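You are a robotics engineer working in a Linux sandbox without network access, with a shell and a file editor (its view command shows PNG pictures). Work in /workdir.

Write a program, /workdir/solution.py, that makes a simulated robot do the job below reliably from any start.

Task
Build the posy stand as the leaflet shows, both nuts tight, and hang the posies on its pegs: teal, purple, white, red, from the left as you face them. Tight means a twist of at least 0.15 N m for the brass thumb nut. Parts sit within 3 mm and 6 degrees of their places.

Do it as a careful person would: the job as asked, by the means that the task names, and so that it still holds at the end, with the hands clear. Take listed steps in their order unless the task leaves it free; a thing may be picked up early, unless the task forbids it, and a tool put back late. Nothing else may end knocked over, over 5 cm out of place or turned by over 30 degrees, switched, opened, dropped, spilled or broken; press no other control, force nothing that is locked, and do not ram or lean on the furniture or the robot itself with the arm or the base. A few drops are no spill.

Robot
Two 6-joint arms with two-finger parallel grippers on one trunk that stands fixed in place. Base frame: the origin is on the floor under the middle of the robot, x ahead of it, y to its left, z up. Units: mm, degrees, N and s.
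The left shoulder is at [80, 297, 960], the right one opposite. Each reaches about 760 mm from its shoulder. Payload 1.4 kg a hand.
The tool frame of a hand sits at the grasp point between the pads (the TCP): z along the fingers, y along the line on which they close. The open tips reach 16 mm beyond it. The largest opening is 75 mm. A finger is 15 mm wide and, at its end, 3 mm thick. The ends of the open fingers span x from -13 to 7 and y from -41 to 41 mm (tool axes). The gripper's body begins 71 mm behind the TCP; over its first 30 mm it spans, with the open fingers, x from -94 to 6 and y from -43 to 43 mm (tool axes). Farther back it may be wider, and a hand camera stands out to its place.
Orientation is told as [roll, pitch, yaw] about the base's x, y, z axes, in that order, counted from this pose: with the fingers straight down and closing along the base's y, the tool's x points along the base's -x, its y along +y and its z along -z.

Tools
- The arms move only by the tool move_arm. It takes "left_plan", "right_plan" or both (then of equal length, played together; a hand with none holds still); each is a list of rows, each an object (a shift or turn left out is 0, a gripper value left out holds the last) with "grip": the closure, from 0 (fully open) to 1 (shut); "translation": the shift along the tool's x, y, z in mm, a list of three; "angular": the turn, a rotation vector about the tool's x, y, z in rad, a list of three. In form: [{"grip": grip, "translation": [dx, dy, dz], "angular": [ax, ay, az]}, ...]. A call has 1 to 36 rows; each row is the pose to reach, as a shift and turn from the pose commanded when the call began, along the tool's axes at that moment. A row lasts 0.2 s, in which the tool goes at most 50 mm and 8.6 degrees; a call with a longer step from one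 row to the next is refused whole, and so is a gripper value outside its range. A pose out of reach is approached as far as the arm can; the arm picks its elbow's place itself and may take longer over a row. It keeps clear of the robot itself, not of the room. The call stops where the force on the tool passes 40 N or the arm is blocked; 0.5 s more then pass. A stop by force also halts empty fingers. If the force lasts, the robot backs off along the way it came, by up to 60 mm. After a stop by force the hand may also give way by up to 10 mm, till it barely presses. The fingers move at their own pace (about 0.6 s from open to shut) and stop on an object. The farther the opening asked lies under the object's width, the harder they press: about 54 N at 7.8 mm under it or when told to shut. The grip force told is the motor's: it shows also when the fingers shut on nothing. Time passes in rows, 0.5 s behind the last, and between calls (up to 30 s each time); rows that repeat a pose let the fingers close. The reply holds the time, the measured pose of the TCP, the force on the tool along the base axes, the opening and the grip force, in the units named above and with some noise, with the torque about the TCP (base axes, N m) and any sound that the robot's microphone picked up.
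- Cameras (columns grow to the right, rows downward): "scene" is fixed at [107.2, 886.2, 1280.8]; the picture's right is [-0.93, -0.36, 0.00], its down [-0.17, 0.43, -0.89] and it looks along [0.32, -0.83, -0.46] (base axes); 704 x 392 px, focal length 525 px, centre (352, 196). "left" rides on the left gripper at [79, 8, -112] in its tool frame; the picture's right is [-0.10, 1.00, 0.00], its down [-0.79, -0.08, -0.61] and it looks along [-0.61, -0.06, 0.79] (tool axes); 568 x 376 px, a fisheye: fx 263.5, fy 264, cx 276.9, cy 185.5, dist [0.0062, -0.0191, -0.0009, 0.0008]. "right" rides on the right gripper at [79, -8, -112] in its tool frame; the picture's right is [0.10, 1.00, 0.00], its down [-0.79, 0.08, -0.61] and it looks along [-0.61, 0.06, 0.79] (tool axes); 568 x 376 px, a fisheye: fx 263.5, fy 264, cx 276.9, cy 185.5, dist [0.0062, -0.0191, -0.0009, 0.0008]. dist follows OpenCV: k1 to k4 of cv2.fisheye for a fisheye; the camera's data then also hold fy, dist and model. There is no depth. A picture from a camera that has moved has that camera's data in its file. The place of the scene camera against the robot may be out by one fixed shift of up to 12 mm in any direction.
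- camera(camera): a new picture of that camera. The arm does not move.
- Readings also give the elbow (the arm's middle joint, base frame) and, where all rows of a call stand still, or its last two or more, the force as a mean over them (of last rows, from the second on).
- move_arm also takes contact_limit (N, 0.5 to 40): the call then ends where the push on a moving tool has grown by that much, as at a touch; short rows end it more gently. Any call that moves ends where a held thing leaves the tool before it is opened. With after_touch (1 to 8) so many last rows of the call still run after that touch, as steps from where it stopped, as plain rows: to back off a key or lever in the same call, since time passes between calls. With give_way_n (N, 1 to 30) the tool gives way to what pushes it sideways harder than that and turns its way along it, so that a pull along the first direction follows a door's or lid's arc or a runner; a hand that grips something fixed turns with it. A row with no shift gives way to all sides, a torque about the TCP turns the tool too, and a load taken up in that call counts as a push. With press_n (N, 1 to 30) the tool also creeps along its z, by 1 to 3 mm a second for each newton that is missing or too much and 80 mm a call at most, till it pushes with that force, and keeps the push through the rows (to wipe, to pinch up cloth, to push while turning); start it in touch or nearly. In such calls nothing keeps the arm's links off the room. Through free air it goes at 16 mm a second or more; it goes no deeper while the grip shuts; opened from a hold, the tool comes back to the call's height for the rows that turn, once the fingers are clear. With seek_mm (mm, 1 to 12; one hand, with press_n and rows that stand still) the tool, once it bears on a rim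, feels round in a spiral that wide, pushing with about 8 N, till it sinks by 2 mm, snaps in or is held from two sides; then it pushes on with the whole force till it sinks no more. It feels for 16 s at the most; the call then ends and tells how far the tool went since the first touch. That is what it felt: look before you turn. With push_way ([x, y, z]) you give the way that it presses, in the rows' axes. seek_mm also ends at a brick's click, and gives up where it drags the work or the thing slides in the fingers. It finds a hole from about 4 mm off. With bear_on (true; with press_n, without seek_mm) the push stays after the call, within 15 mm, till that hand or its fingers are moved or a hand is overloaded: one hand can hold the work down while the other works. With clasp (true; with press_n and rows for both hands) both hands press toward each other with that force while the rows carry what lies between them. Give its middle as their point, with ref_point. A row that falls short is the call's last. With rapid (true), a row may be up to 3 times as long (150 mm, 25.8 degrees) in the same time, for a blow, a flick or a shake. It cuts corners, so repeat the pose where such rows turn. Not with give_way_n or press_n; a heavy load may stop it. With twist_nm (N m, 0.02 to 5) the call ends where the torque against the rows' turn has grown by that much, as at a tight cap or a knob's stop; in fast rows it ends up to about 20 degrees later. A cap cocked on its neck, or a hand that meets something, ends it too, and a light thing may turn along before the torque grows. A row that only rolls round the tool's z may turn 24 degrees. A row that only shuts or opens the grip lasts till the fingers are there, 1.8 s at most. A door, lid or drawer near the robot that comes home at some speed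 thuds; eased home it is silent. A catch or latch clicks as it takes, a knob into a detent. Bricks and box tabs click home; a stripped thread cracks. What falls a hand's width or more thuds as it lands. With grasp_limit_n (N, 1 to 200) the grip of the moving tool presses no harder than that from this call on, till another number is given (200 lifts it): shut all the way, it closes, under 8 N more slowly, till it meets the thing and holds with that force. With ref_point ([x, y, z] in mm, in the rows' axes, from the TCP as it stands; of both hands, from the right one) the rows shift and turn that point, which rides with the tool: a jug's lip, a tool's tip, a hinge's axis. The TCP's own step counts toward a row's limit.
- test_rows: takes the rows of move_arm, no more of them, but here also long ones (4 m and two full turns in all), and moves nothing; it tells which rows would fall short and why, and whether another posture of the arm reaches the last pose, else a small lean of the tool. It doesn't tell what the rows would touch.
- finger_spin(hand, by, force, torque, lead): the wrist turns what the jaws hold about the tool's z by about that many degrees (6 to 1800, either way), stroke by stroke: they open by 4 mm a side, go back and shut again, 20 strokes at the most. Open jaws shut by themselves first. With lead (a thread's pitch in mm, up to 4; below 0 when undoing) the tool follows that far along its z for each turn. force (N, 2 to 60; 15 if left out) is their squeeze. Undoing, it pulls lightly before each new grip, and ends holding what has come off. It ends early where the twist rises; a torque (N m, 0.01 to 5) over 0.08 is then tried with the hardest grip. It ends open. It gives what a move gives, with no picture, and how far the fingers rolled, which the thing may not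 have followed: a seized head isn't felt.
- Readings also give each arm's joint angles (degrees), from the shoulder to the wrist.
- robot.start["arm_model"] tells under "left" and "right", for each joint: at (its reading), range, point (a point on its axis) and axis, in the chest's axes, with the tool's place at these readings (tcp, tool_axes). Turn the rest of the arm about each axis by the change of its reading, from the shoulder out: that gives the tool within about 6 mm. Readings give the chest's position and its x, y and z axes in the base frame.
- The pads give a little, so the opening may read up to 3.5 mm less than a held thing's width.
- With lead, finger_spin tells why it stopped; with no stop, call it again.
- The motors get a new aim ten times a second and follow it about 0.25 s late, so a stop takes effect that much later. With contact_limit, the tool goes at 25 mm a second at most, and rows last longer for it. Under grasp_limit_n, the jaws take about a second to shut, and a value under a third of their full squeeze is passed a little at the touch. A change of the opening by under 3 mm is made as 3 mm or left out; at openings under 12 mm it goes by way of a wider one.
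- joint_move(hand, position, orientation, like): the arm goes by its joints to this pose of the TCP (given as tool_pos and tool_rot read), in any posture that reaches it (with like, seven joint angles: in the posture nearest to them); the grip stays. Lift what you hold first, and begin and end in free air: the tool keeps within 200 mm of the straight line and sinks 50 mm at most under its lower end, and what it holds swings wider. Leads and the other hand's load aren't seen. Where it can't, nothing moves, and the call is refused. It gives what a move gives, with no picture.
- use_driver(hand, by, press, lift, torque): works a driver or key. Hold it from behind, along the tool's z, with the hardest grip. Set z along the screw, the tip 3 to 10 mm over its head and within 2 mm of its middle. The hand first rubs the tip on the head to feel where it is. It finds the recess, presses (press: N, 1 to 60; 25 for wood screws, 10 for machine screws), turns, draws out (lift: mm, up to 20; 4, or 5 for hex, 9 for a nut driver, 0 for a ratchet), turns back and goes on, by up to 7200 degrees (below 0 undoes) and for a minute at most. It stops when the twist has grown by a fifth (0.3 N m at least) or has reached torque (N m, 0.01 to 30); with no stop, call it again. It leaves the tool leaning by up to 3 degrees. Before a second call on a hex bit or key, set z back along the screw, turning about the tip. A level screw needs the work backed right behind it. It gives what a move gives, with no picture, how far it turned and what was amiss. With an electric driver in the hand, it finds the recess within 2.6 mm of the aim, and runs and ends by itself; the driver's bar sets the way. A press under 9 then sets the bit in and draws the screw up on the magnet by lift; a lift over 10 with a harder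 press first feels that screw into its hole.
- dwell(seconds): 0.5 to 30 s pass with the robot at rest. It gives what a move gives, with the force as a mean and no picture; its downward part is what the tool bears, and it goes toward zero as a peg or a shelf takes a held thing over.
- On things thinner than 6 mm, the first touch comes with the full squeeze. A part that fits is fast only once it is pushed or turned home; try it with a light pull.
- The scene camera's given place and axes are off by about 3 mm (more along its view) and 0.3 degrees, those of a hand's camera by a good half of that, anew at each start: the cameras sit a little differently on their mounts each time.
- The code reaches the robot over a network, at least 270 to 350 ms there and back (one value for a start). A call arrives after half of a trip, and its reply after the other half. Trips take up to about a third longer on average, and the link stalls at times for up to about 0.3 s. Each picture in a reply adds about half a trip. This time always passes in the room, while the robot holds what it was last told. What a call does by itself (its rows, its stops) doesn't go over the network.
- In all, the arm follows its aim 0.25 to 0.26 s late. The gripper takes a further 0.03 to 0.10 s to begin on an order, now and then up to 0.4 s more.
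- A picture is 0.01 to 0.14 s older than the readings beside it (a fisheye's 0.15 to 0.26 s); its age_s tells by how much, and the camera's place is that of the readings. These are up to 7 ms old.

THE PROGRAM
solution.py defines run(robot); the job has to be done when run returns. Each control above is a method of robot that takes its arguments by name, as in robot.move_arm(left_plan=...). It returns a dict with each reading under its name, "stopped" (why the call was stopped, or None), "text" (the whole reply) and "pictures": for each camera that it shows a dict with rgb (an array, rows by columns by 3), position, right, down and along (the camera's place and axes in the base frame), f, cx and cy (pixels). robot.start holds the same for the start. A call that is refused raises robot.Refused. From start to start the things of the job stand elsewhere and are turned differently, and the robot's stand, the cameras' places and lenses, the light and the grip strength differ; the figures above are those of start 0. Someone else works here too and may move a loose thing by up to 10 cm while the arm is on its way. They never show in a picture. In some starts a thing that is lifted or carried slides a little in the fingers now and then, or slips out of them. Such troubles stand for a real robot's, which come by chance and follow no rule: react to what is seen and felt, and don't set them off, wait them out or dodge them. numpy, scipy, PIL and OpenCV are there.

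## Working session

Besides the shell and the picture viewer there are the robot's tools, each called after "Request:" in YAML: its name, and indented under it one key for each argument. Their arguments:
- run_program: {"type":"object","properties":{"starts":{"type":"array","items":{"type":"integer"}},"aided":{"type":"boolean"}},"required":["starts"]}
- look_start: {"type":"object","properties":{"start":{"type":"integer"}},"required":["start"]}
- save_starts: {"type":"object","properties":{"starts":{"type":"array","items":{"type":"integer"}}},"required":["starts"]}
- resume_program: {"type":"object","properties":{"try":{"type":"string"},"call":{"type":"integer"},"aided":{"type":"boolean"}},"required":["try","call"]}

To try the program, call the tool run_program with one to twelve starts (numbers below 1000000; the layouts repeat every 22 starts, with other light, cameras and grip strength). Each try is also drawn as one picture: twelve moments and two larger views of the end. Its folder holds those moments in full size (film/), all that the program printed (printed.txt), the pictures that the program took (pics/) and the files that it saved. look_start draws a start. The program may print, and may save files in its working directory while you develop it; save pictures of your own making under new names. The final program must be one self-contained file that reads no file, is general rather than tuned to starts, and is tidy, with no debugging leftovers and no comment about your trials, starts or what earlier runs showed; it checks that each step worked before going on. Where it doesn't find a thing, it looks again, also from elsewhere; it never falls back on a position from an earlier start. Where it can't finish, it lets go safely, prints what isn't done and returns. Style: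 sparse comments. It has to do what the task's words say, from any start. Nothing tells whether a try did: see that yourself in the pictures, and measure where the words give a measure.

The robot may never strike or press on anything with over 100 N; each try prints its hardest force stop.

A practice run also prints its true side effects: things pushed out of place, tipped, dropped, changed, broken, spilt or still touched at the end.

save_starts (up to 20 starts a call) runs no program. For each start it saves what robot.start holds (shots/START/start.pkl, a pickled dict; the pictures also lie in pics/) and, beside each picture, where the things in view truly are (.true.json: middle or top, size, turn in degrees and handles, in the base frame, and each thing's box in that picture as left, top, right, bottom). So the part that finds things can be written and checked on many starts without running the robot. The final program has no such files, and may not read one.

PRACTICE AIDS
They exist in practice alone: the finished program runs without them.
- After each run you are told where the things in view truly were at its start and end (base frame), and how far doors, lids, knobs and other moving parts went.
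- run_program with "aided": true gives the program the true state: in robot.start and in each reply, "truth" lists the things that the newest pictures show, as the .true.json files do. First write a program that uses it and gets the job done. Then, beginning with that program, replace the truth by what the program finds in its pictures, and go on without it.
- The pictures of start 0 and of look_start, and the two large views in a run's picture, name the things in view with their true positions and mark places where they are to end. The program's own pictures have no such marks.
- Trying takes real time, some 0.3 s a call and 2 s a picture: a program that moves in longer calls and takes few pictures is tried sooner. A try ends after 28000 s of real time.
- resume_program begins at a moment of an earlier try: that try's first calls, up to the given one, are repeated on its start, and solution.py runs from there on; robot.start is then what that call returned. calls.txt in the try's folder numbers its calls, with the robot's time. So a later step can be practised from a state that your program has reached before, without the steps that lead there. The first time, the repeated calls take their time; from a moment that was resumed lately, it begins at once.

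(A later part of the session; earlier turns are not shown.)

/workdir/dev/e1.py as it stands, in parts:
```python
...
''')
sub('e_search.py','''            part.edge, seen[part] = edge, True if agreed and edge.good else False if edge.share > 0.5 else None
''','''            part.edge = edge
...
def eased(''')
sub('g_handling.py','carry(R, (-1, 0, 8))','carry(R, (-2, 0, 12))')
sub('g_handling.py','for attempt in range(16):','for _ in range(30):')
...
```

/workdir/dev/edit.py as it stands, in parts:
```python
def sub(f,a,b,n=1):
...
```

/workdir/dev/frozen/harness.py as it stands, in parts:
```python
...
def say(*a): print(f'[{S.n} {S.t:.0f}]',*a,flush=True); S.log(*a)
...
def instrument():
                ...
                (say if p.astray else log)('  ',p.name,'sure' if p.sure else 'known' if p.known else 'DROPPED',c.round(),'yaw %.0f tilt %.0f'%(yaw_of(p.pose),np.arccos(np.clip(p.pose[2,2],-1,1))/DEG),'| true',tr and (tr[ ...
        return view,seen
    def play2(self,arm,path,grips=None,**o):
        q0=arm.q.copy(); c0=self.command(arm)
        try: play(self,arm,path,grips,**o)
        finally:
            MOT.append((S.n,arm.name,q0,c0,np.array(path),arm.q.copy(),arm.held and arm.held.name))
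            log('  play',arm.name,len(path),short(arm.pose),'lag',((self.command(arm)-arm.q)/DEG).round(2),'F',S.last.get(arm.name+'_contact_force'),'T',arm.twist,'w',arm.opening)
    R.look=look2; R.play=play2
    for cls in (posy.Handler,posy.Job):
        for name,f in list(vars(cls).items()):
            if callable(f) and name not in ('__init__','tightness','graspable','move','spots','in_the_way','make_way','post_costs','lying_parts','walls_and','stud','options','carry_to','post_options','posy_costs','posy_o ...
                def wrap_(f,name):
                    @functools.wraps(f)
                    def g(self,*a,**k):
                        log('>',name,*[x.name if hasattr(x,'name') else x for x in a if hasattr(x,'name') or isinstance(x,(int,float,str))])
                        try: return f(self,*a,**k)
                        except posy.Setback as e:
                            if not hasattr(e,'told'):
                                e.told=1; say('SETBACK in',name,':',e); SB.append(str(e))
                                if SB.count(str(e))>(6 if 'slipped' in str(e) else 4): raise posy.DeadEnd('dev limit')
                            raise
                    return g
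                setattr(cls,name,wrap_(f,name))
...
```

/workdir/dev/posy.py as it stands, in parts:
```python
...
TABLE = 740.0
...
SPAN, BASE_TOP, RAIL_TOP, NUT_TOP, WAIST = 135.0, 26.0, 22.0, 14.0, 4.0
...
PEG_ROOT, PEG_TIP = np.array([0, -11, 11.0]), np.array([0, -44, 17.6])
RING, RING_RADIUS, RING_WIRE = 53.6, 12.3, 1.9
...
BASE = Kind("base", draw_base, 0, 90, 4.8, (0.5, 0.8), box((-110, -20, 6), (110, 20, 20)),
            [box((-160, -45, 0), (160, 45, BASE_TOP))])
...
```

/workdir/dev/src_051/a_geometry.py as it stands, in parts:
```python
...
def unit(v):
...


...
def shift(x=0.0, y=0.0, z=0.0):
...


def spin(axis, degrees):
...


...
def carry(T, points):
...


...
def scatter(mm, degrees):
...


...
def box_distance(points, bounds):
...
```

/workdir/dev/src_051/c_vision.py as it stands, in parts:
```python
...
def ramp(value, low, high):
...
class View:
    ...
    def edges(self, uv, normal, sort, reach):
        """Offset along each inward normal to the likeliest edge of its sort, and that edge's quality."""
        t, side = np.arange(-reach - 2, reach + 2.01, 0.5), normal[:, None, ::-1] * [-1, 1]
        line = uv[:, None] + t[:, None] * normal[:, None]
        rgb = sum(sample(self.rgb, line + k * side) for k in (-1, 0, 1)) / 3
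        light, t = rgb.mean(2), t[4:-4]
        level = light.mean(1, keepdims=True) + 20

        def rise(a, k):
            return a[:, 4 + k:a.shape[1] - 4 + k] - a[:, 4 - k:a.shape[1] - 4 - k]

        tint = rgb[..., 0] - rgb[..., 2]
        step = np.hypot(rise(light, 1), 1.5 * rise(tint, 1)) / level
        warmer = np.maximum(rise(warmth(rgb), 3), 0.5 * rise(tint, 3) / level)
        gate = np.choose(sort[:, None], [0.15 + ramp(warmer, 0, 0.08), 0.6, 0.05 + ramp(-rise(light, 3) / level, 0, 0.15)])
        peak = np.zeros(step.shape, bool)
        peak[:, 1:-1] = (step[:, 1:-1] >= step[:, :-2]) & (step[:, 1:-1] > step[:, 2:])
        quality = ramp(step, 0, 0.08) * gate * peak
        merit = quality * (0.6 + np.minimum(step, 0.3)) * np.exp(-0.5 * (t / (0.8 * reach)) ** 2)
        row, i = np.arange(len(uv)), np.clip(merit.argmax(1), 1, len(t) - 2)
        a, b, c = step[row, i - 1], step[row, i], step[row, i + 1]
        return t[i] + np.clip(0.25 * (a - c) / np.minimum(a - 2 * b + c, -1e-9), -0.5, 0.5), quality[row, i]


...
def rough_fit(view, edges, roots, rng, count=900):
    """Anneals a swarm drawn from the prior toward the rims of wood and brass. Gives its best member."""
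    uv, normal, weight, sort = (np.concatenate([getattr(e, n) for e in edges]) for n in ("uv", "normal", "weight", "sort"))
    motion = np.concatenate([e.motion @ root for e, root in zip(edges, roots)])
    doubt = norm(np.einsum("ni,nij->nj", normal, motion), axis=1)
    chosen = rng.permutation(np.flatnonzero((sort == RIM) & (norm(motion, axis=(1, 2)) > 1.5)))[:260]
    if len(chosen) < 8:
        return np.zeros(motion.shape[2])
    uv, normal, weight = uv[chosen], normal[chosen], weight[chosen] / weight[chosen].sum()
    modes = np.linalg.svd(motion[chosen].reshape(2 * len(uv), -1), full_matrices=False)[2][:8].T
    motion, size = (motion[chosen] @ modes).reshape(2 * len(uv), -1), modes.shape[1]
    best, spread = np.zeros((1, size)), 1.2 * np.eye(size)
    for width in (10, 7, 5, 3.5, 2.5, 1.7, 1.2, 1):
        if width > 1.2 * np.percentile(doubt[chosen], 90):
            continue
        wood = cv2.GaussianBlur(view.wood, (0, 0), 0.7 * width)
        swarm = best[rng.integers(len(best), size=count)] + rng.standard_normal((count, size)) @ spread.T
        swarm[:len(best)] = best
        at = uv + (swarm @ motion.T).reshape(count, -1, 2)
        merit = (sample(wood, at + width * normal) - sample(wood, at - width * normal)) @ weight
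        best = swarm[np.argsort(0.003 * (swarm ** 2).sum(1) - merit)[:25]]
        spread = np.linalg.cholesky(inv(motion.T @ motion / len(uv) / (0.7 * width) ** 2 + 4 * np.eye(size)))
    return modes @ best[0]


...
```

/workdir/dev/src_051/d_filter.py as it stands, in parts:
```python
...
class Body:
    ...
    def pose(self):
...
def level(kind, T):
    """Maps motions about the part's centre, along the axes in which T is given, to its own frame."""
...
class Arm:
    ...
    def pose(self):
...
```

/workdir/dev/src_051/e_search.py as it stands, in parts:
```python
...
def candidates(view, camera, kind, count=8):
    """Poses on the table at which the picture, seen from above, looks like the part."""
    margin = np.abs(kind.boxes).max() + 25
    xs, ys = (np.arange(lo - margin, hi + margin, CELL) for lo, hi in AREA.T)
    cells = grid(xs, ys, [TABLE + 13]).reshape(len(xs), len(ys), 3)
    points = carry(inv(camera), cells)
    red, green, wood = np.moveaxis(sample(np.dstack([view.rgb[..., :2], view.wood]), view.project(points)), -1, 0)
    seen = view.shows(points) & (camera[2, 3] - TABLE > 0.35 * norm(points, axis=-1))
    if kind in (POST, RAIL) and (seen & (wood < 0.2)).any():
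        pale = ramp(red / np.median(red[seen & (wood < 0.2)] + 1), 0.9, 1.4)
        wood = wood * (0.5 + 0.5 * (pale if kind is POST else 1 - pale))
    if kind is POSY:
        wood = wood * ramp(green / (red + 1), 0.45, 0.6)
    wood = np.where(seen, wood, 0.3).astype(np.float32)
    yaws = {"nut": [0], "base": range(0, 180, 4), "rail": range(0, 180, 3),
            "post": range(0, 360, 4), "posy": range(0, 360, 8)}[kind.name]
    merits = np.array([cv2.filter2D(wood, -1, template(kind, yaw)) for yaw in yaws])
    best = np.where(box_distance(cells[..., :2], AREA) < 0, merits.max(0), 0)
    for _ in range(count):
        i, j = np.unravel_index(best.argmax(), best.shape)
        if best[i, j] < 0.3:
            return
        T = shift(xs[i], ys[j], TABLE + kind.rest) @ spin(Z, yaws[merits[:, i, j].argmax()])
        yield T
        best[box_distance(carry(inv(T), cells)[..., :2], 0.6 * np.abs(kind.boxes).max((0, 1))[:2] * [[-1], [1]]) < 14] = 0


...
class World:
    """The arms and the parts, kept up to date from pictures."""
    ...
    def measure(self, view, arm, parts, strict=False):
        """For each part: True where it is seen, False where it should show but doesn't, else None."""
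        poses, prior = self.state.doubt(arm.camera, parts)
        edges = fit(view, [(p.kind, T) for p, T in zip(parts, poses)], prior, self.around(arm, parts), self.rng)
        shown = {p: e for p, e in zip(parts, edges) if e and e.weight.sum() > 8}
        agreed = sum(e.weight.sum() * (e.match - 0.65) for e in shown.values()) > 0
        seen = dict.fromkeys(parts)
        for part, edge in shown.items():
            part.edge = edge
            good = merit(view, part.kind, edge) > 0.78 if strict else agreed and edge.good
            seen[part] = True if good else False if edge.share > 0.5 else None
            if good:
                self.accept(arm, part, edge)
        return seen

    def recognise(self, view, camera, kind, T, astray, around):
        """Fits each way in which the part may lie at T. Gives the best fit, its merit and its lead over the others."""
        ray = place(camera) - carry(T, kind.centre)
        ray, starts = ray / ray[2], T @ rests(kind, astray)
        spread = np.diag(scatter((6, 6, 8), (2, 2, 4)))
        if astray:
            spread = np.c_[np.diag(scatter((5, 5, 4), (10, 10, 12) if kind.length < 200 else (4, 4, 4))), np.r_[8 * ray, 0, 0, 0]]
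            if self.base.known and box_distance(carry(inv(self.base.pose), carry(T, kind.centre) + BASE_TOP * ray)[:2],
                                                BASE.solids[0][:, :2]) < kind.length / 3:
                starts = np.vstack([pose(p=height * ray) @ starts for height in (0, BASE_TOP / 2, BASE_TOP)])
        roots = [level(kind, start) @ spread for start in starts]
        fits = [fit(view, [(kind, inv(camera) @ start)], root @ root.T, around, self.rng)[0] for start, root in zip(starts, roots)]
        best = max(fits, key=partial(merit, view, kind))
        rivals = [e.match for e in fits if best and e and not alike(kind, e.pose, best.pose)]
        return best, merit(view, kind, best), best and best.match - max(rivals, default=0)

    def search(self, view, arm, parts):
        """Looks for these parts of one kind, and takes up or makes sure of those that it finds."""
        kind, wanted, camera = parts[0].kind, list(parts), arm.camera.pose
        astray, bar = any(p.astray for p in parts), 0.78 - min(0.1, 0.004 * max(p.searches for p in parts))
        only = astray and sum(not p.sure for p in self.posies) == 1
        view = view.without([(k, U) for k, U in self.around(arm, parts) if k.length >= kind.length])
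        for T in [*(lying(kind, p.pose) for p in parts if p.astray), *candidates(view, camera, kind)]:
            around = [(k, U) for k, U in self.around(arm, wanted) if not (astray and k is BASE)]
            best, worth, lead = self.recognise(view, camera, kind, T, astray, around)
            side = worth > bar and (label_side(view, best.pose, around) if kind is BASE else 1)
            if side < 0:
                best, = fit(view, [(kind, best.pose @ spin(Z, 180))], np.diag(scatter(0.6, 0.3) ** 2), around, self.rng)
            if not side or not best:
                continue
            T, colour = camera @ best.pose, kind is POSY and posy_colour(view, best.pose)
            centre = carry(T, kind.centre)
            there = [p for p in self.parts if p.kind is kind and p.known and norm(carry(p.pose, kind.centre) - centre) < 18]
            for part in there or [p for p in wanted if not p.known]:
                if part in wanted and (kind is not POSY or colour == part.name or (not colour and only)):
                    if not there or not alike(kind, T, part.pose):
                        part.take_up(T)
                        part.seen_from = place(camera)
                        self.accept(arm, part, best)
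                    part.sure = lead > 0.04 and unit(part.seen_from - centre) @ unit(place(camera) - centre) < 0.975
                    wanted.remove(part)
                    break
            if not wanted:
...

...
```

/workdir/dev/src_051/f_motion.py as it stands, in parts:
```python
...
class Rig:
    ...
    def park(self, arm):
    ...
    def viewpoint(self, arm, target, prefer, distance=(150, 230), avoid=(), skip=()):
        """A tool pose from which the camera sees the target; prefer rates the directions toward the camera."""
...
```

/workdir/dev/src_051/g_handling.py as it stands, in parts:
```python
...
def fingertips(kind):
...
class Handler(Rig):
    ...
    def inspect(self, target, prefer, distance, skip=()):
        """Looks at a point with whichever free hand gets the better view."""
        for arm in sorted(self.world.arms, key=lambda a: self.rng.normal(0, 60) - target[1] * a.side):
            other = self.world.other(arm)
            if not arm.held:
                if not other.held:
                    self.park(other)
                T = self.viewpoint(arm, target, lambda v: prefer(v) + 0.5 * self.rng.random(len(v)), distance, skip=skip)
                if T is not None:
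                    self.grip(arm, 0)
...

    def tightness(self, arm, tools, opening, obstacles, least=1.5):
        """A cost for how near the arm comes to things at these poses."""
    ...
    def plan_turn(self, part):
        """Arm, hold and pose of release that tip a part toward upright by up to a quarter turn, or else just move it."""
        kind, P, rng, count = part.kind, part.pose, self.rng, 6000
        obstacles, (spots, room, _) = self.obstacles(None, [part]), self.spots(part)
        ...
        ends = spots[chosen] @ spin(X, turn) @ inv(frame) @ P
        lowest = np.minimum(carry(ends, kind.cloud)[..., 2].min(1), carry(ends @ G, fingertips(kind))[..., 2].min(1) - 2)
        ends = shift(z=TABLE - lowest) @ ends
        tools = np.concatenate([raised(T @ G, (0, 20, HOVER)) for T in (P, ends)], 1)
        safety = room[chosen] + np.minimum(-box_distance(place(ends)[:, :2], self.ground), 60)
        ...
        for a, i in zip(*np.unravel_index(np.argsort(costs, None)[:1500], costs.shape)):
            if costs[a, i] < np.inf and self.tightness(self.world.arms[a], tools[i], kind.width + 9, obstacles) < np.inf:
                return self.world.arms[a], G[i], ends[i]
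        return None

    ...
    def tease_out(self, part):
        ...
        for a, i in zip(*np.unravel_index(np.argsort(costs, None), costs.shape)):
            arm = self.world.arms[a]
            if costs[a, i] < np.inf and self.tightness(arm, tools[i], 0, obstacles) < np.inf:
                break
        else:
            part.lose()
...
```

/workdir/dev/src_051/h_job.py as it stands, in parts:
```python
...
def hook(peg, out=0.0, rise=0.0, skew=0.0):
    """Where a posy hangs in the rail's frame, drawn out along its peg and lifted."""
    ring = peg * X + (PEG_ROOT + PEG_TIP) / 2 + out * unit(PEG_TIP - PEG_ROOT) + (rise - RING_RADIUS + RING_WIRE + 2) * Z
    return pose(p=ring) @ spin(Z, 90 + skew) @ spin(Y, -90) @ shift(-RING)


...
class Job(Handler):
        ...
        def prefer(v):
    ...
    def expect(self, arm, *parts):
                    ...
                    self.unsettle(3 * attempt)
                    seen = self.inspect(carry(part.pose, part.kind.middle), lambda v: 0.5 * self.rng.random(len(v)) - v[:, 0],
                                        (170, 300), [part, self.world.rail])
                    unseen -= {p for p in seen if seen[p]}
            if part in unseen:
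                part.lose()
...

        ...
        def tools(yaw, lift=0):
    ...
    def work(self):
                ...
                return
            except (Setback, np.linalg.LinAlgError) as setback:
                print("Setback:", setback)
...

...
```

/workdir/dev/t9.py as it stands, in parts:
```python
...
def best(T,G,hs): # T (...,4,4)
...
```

```bash
cd /workdir/dev && cat > tidy1.py <<'E'
from edit import sub
sub('c_vision.py','''        gate = np.choose(sort[:, None], [0.15 + ramp(warmer, 0, 0.08), 0.6, 0.05 + ramp(-rise(light, 3) / level, 0, 0.15)])
''','''        darker = -rise(light, 3) / level
        gate = np.choose(sort[:, None], [0.15 + ramp(warmer, 0, 0.08), 0.6, 0.05 + ramp(darker, 0, 0.15)])
''')
sub('c_vision.py','''    uv, normal, weight, sort = (np.concatenate([getattr(e, n) for e in edges]) for n in ("uv", "normal", "weight", "sort"))
''','''    uv, normal, weight, sort = map(np.concatenate, zip(*((e.uv, e.normal, e.weight, e.sort) for e in edges)))
''')
sub('e_search.py','''        best[box_distance(carry(inv(T), cells)[..., :2], 0.6 * np.abs(kind.boxes).max((0, 1))[:2] * [[-1], [1]]) < 14] = 0
''','''        taken = 0.6 * np.abs(kind.boxes).max((0, 1))[:2] * [[-1], [1]]
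        best[box_distance(carry(inv(T), cells)[..., :2], taken) < 14] = 0
''')
sub('e_search.py','''            part.edge = edge
''','')
sub('e_search.py','''            spread = np.c_[np.diag(scatter((5, 5, 4), (10, 10, 12) if kind.length < 200 else (4, 4, 4))), np.r_[8 * ray, 0, 0, 0]]
            if self.base.known and box_distance(carry(inv(self.base.pose), carry(T, kind.centre) + BASE_TOP * ray)[:2],
                                                BASE.solids[0][:, :2]) < kind.length / 3:
                starts = np.vstack([pose(p=height * ray) @ starts for height in (0, BASE_TOP / 2, BASE_TOP)])
        roots = [level(kind, start) @ spread for start in starts]
        fits = [fit(view, [(kind, inv(camera) @ start)], root @ root.T, around, self.rng)[0] for start, root in zip(starts, roots)]
''','''            degrees = (10, 10, 12) if kind.length < 200 else 4
            spread = np.c_[np.diag(scatter((5, 5, 4), degrees)), np.r_[8 * ray, 0, 0, 0]]
            on_base = carry(inv(self.base.pose), carry(T, kind.centre) + BASE_TOP * ray)
            if self.base.known and box_distance(on_base[:2], BASE.solids[0][:, :2]) < kind.length / 3:
                starts = np.vstack([pose(p=height * ray) @ starts for height in (0, BASE_TOP / 2, BASE_TOP)])
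        roots = [level(kind, start) @ spread for start in starts]
        fits = [fit(view, [(kind, inv(camera) @ start)], root @ root.T, around, self.rng)[0]
                for start, root in zip(starts, roots)]
''')
sub('e_search.py','''            there = [p for p in self.parts if p.kind is kind and p.known and norm(carry(p.pose, kind.centre) - centre) < 18]
''','''            there = [p for p in self.parts
                     if p.kind is kind and p.known and norm(carry(p.pose, kind.centre) - centre) < 18]
''')
sub('g_handling.py','''        for arm in sorted(self.world.arms, key=lambda a: self.rng.normal(0, 60) - target[1] * a.side):
            other = self.world.other(arm)
            if not arm.held:
                if not other.held:
                    self.park(other)
                T = self.viewpoint(arm, target, lambda v: prefer(v) + 0.5 * self.rng.random(len(v)), distance, skip=skip)
''','''        rng = self.rng
        for arm in sorted(self.world.arms, key=lambda a: rng.normal(0, 60) - target[1] * a.side):
            other = self.world.other(arm)
            if not arm.held:
                if not other.held:
                    self.park(other)
                T = self.viewpoint(arm, target, lambda v: prefer(v) + 0.5 * rng.random(len(v)), distance, skip=skip)
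''')
sub('g_handling.py','''        """Arm, hold and pose of release that tip a part toward upright by up to a quarter turn, or else just move it."""
''','''        """Arm, hold and pose of release that tip a part toward upright by up to a quarter turn, or just move it."""
''')
sub('g_handling.py','''        lowest = np.minimum(carry(ends, kind.cloud)[..., 2].min(1), carry(ends @ G, fingertips(kind))[..., 2].min(1) - 2)
        ends = shift(z=TABLE - lowest) @ ends
''','''        lowest = np.c_[carry(ends, kind.cloud)[..., 2], carry(ends @ G, fingertips(kind))[..., 2] - 2].min(1)
        ends = shift(z=TABLE - lowest) @ ends
''')
sub('g_handling.py','''            if costs[a, i] < np.inf and self.tightness(self.world.arms[a], tools[i], kind.width + 9, obstacles) < np.inf:
                return self.world.arms[a], G[i], ends[i]
''','''            arm = self.world.arms[a]
            if costs[a, i] < np.inf and self.tightness(arm, tools[i], kind.width + 9, obstacles) < np.inf:
                return arm, G[i], ends[i]
''')
sub('h_job.py','''    return pose(p=ring) @ spin(Z, 90 + skew)''','''    return pose(p=ring) @ spin(Z, 90 + skew)''')
sub('h_job.py','''    ring = peg * X + (PEG_ROOT + PEG_TIP) / 2 + out * unit(PEG_TIP - PEG_ROOT) + (rise - RING_RADIUS + RING_WIRE + 2) * Z
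''','''    on_peg = peg * X + (PEG_ROOT + PEG_TIP) / 2 + out * unit(PEG_TIP - PEG_ROOT)
    ring = on_peg + (rise - RING_RADIUS + RING_WIRE + 2) * Z
''')
sub('h_job.py','''                    seen = self.inspect(carry(part.pose, part.kind.middle), lambda v: 0.5 * self.rng.random(len(v)) - v[:, 0],
                                        (170, 300), [part, self.world.rail])
''','''                    seen = self.inspect(carry(part.pose, part.kind.middle),
                                        lambda v: 0.5 * self.rng.random(len(v)) - v[:, 0],
                                        (170, 300), [part, self.world.rail])
''')
sub('h_job.py','except (Setback, np.linalg.LinAlgError) as setback:','except (Setback, ValueError) as setback:')
E
python3 tidy1.py && awk 'length>120{print FILENAME":"FNR": "length}' src/*.py
python3 - <<'E'
s=open('/workdir/dev/harness.py').read()
s=s.replace('''    R.look=look2; R.play=play2
''','''    R.look=look2; R.play=play2
    fit=posy.fit; measure=posy.World.measure; last=[None]
    def fit2(*a):
        last[0]=fit(*a); return last[0]
    def measure2(self,view,arm,parts,strict=False):
        out=measure(self,view,arm,parts,strict)
        for p,e in zip(parts,last[0]):
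            if e: p.edge=posy.SimpleNamespace(match=e.match,firm=e.firm)
        return out
    posy.fit=fit2; posy.World.measure=measure2
''')
s=s.replace('''                        except posy.Setback as e:''','''                        except ValueError as e:
                            if not hasattr(e,'told'): e.told=1; say('VALUEERROR',traceback.format_exc())
                            raise
                        except posy.Setback as e:''')
open('/workdir/dev/harness.py','w').write(s)
E
./launch.sh && cat /workdir/solution.py && python3 -c "import posy"
```

```text
import sys; sys.path.insert(0,'/workdir/dev/frozen')
from harness import *
def run(robot): go(robot)
```

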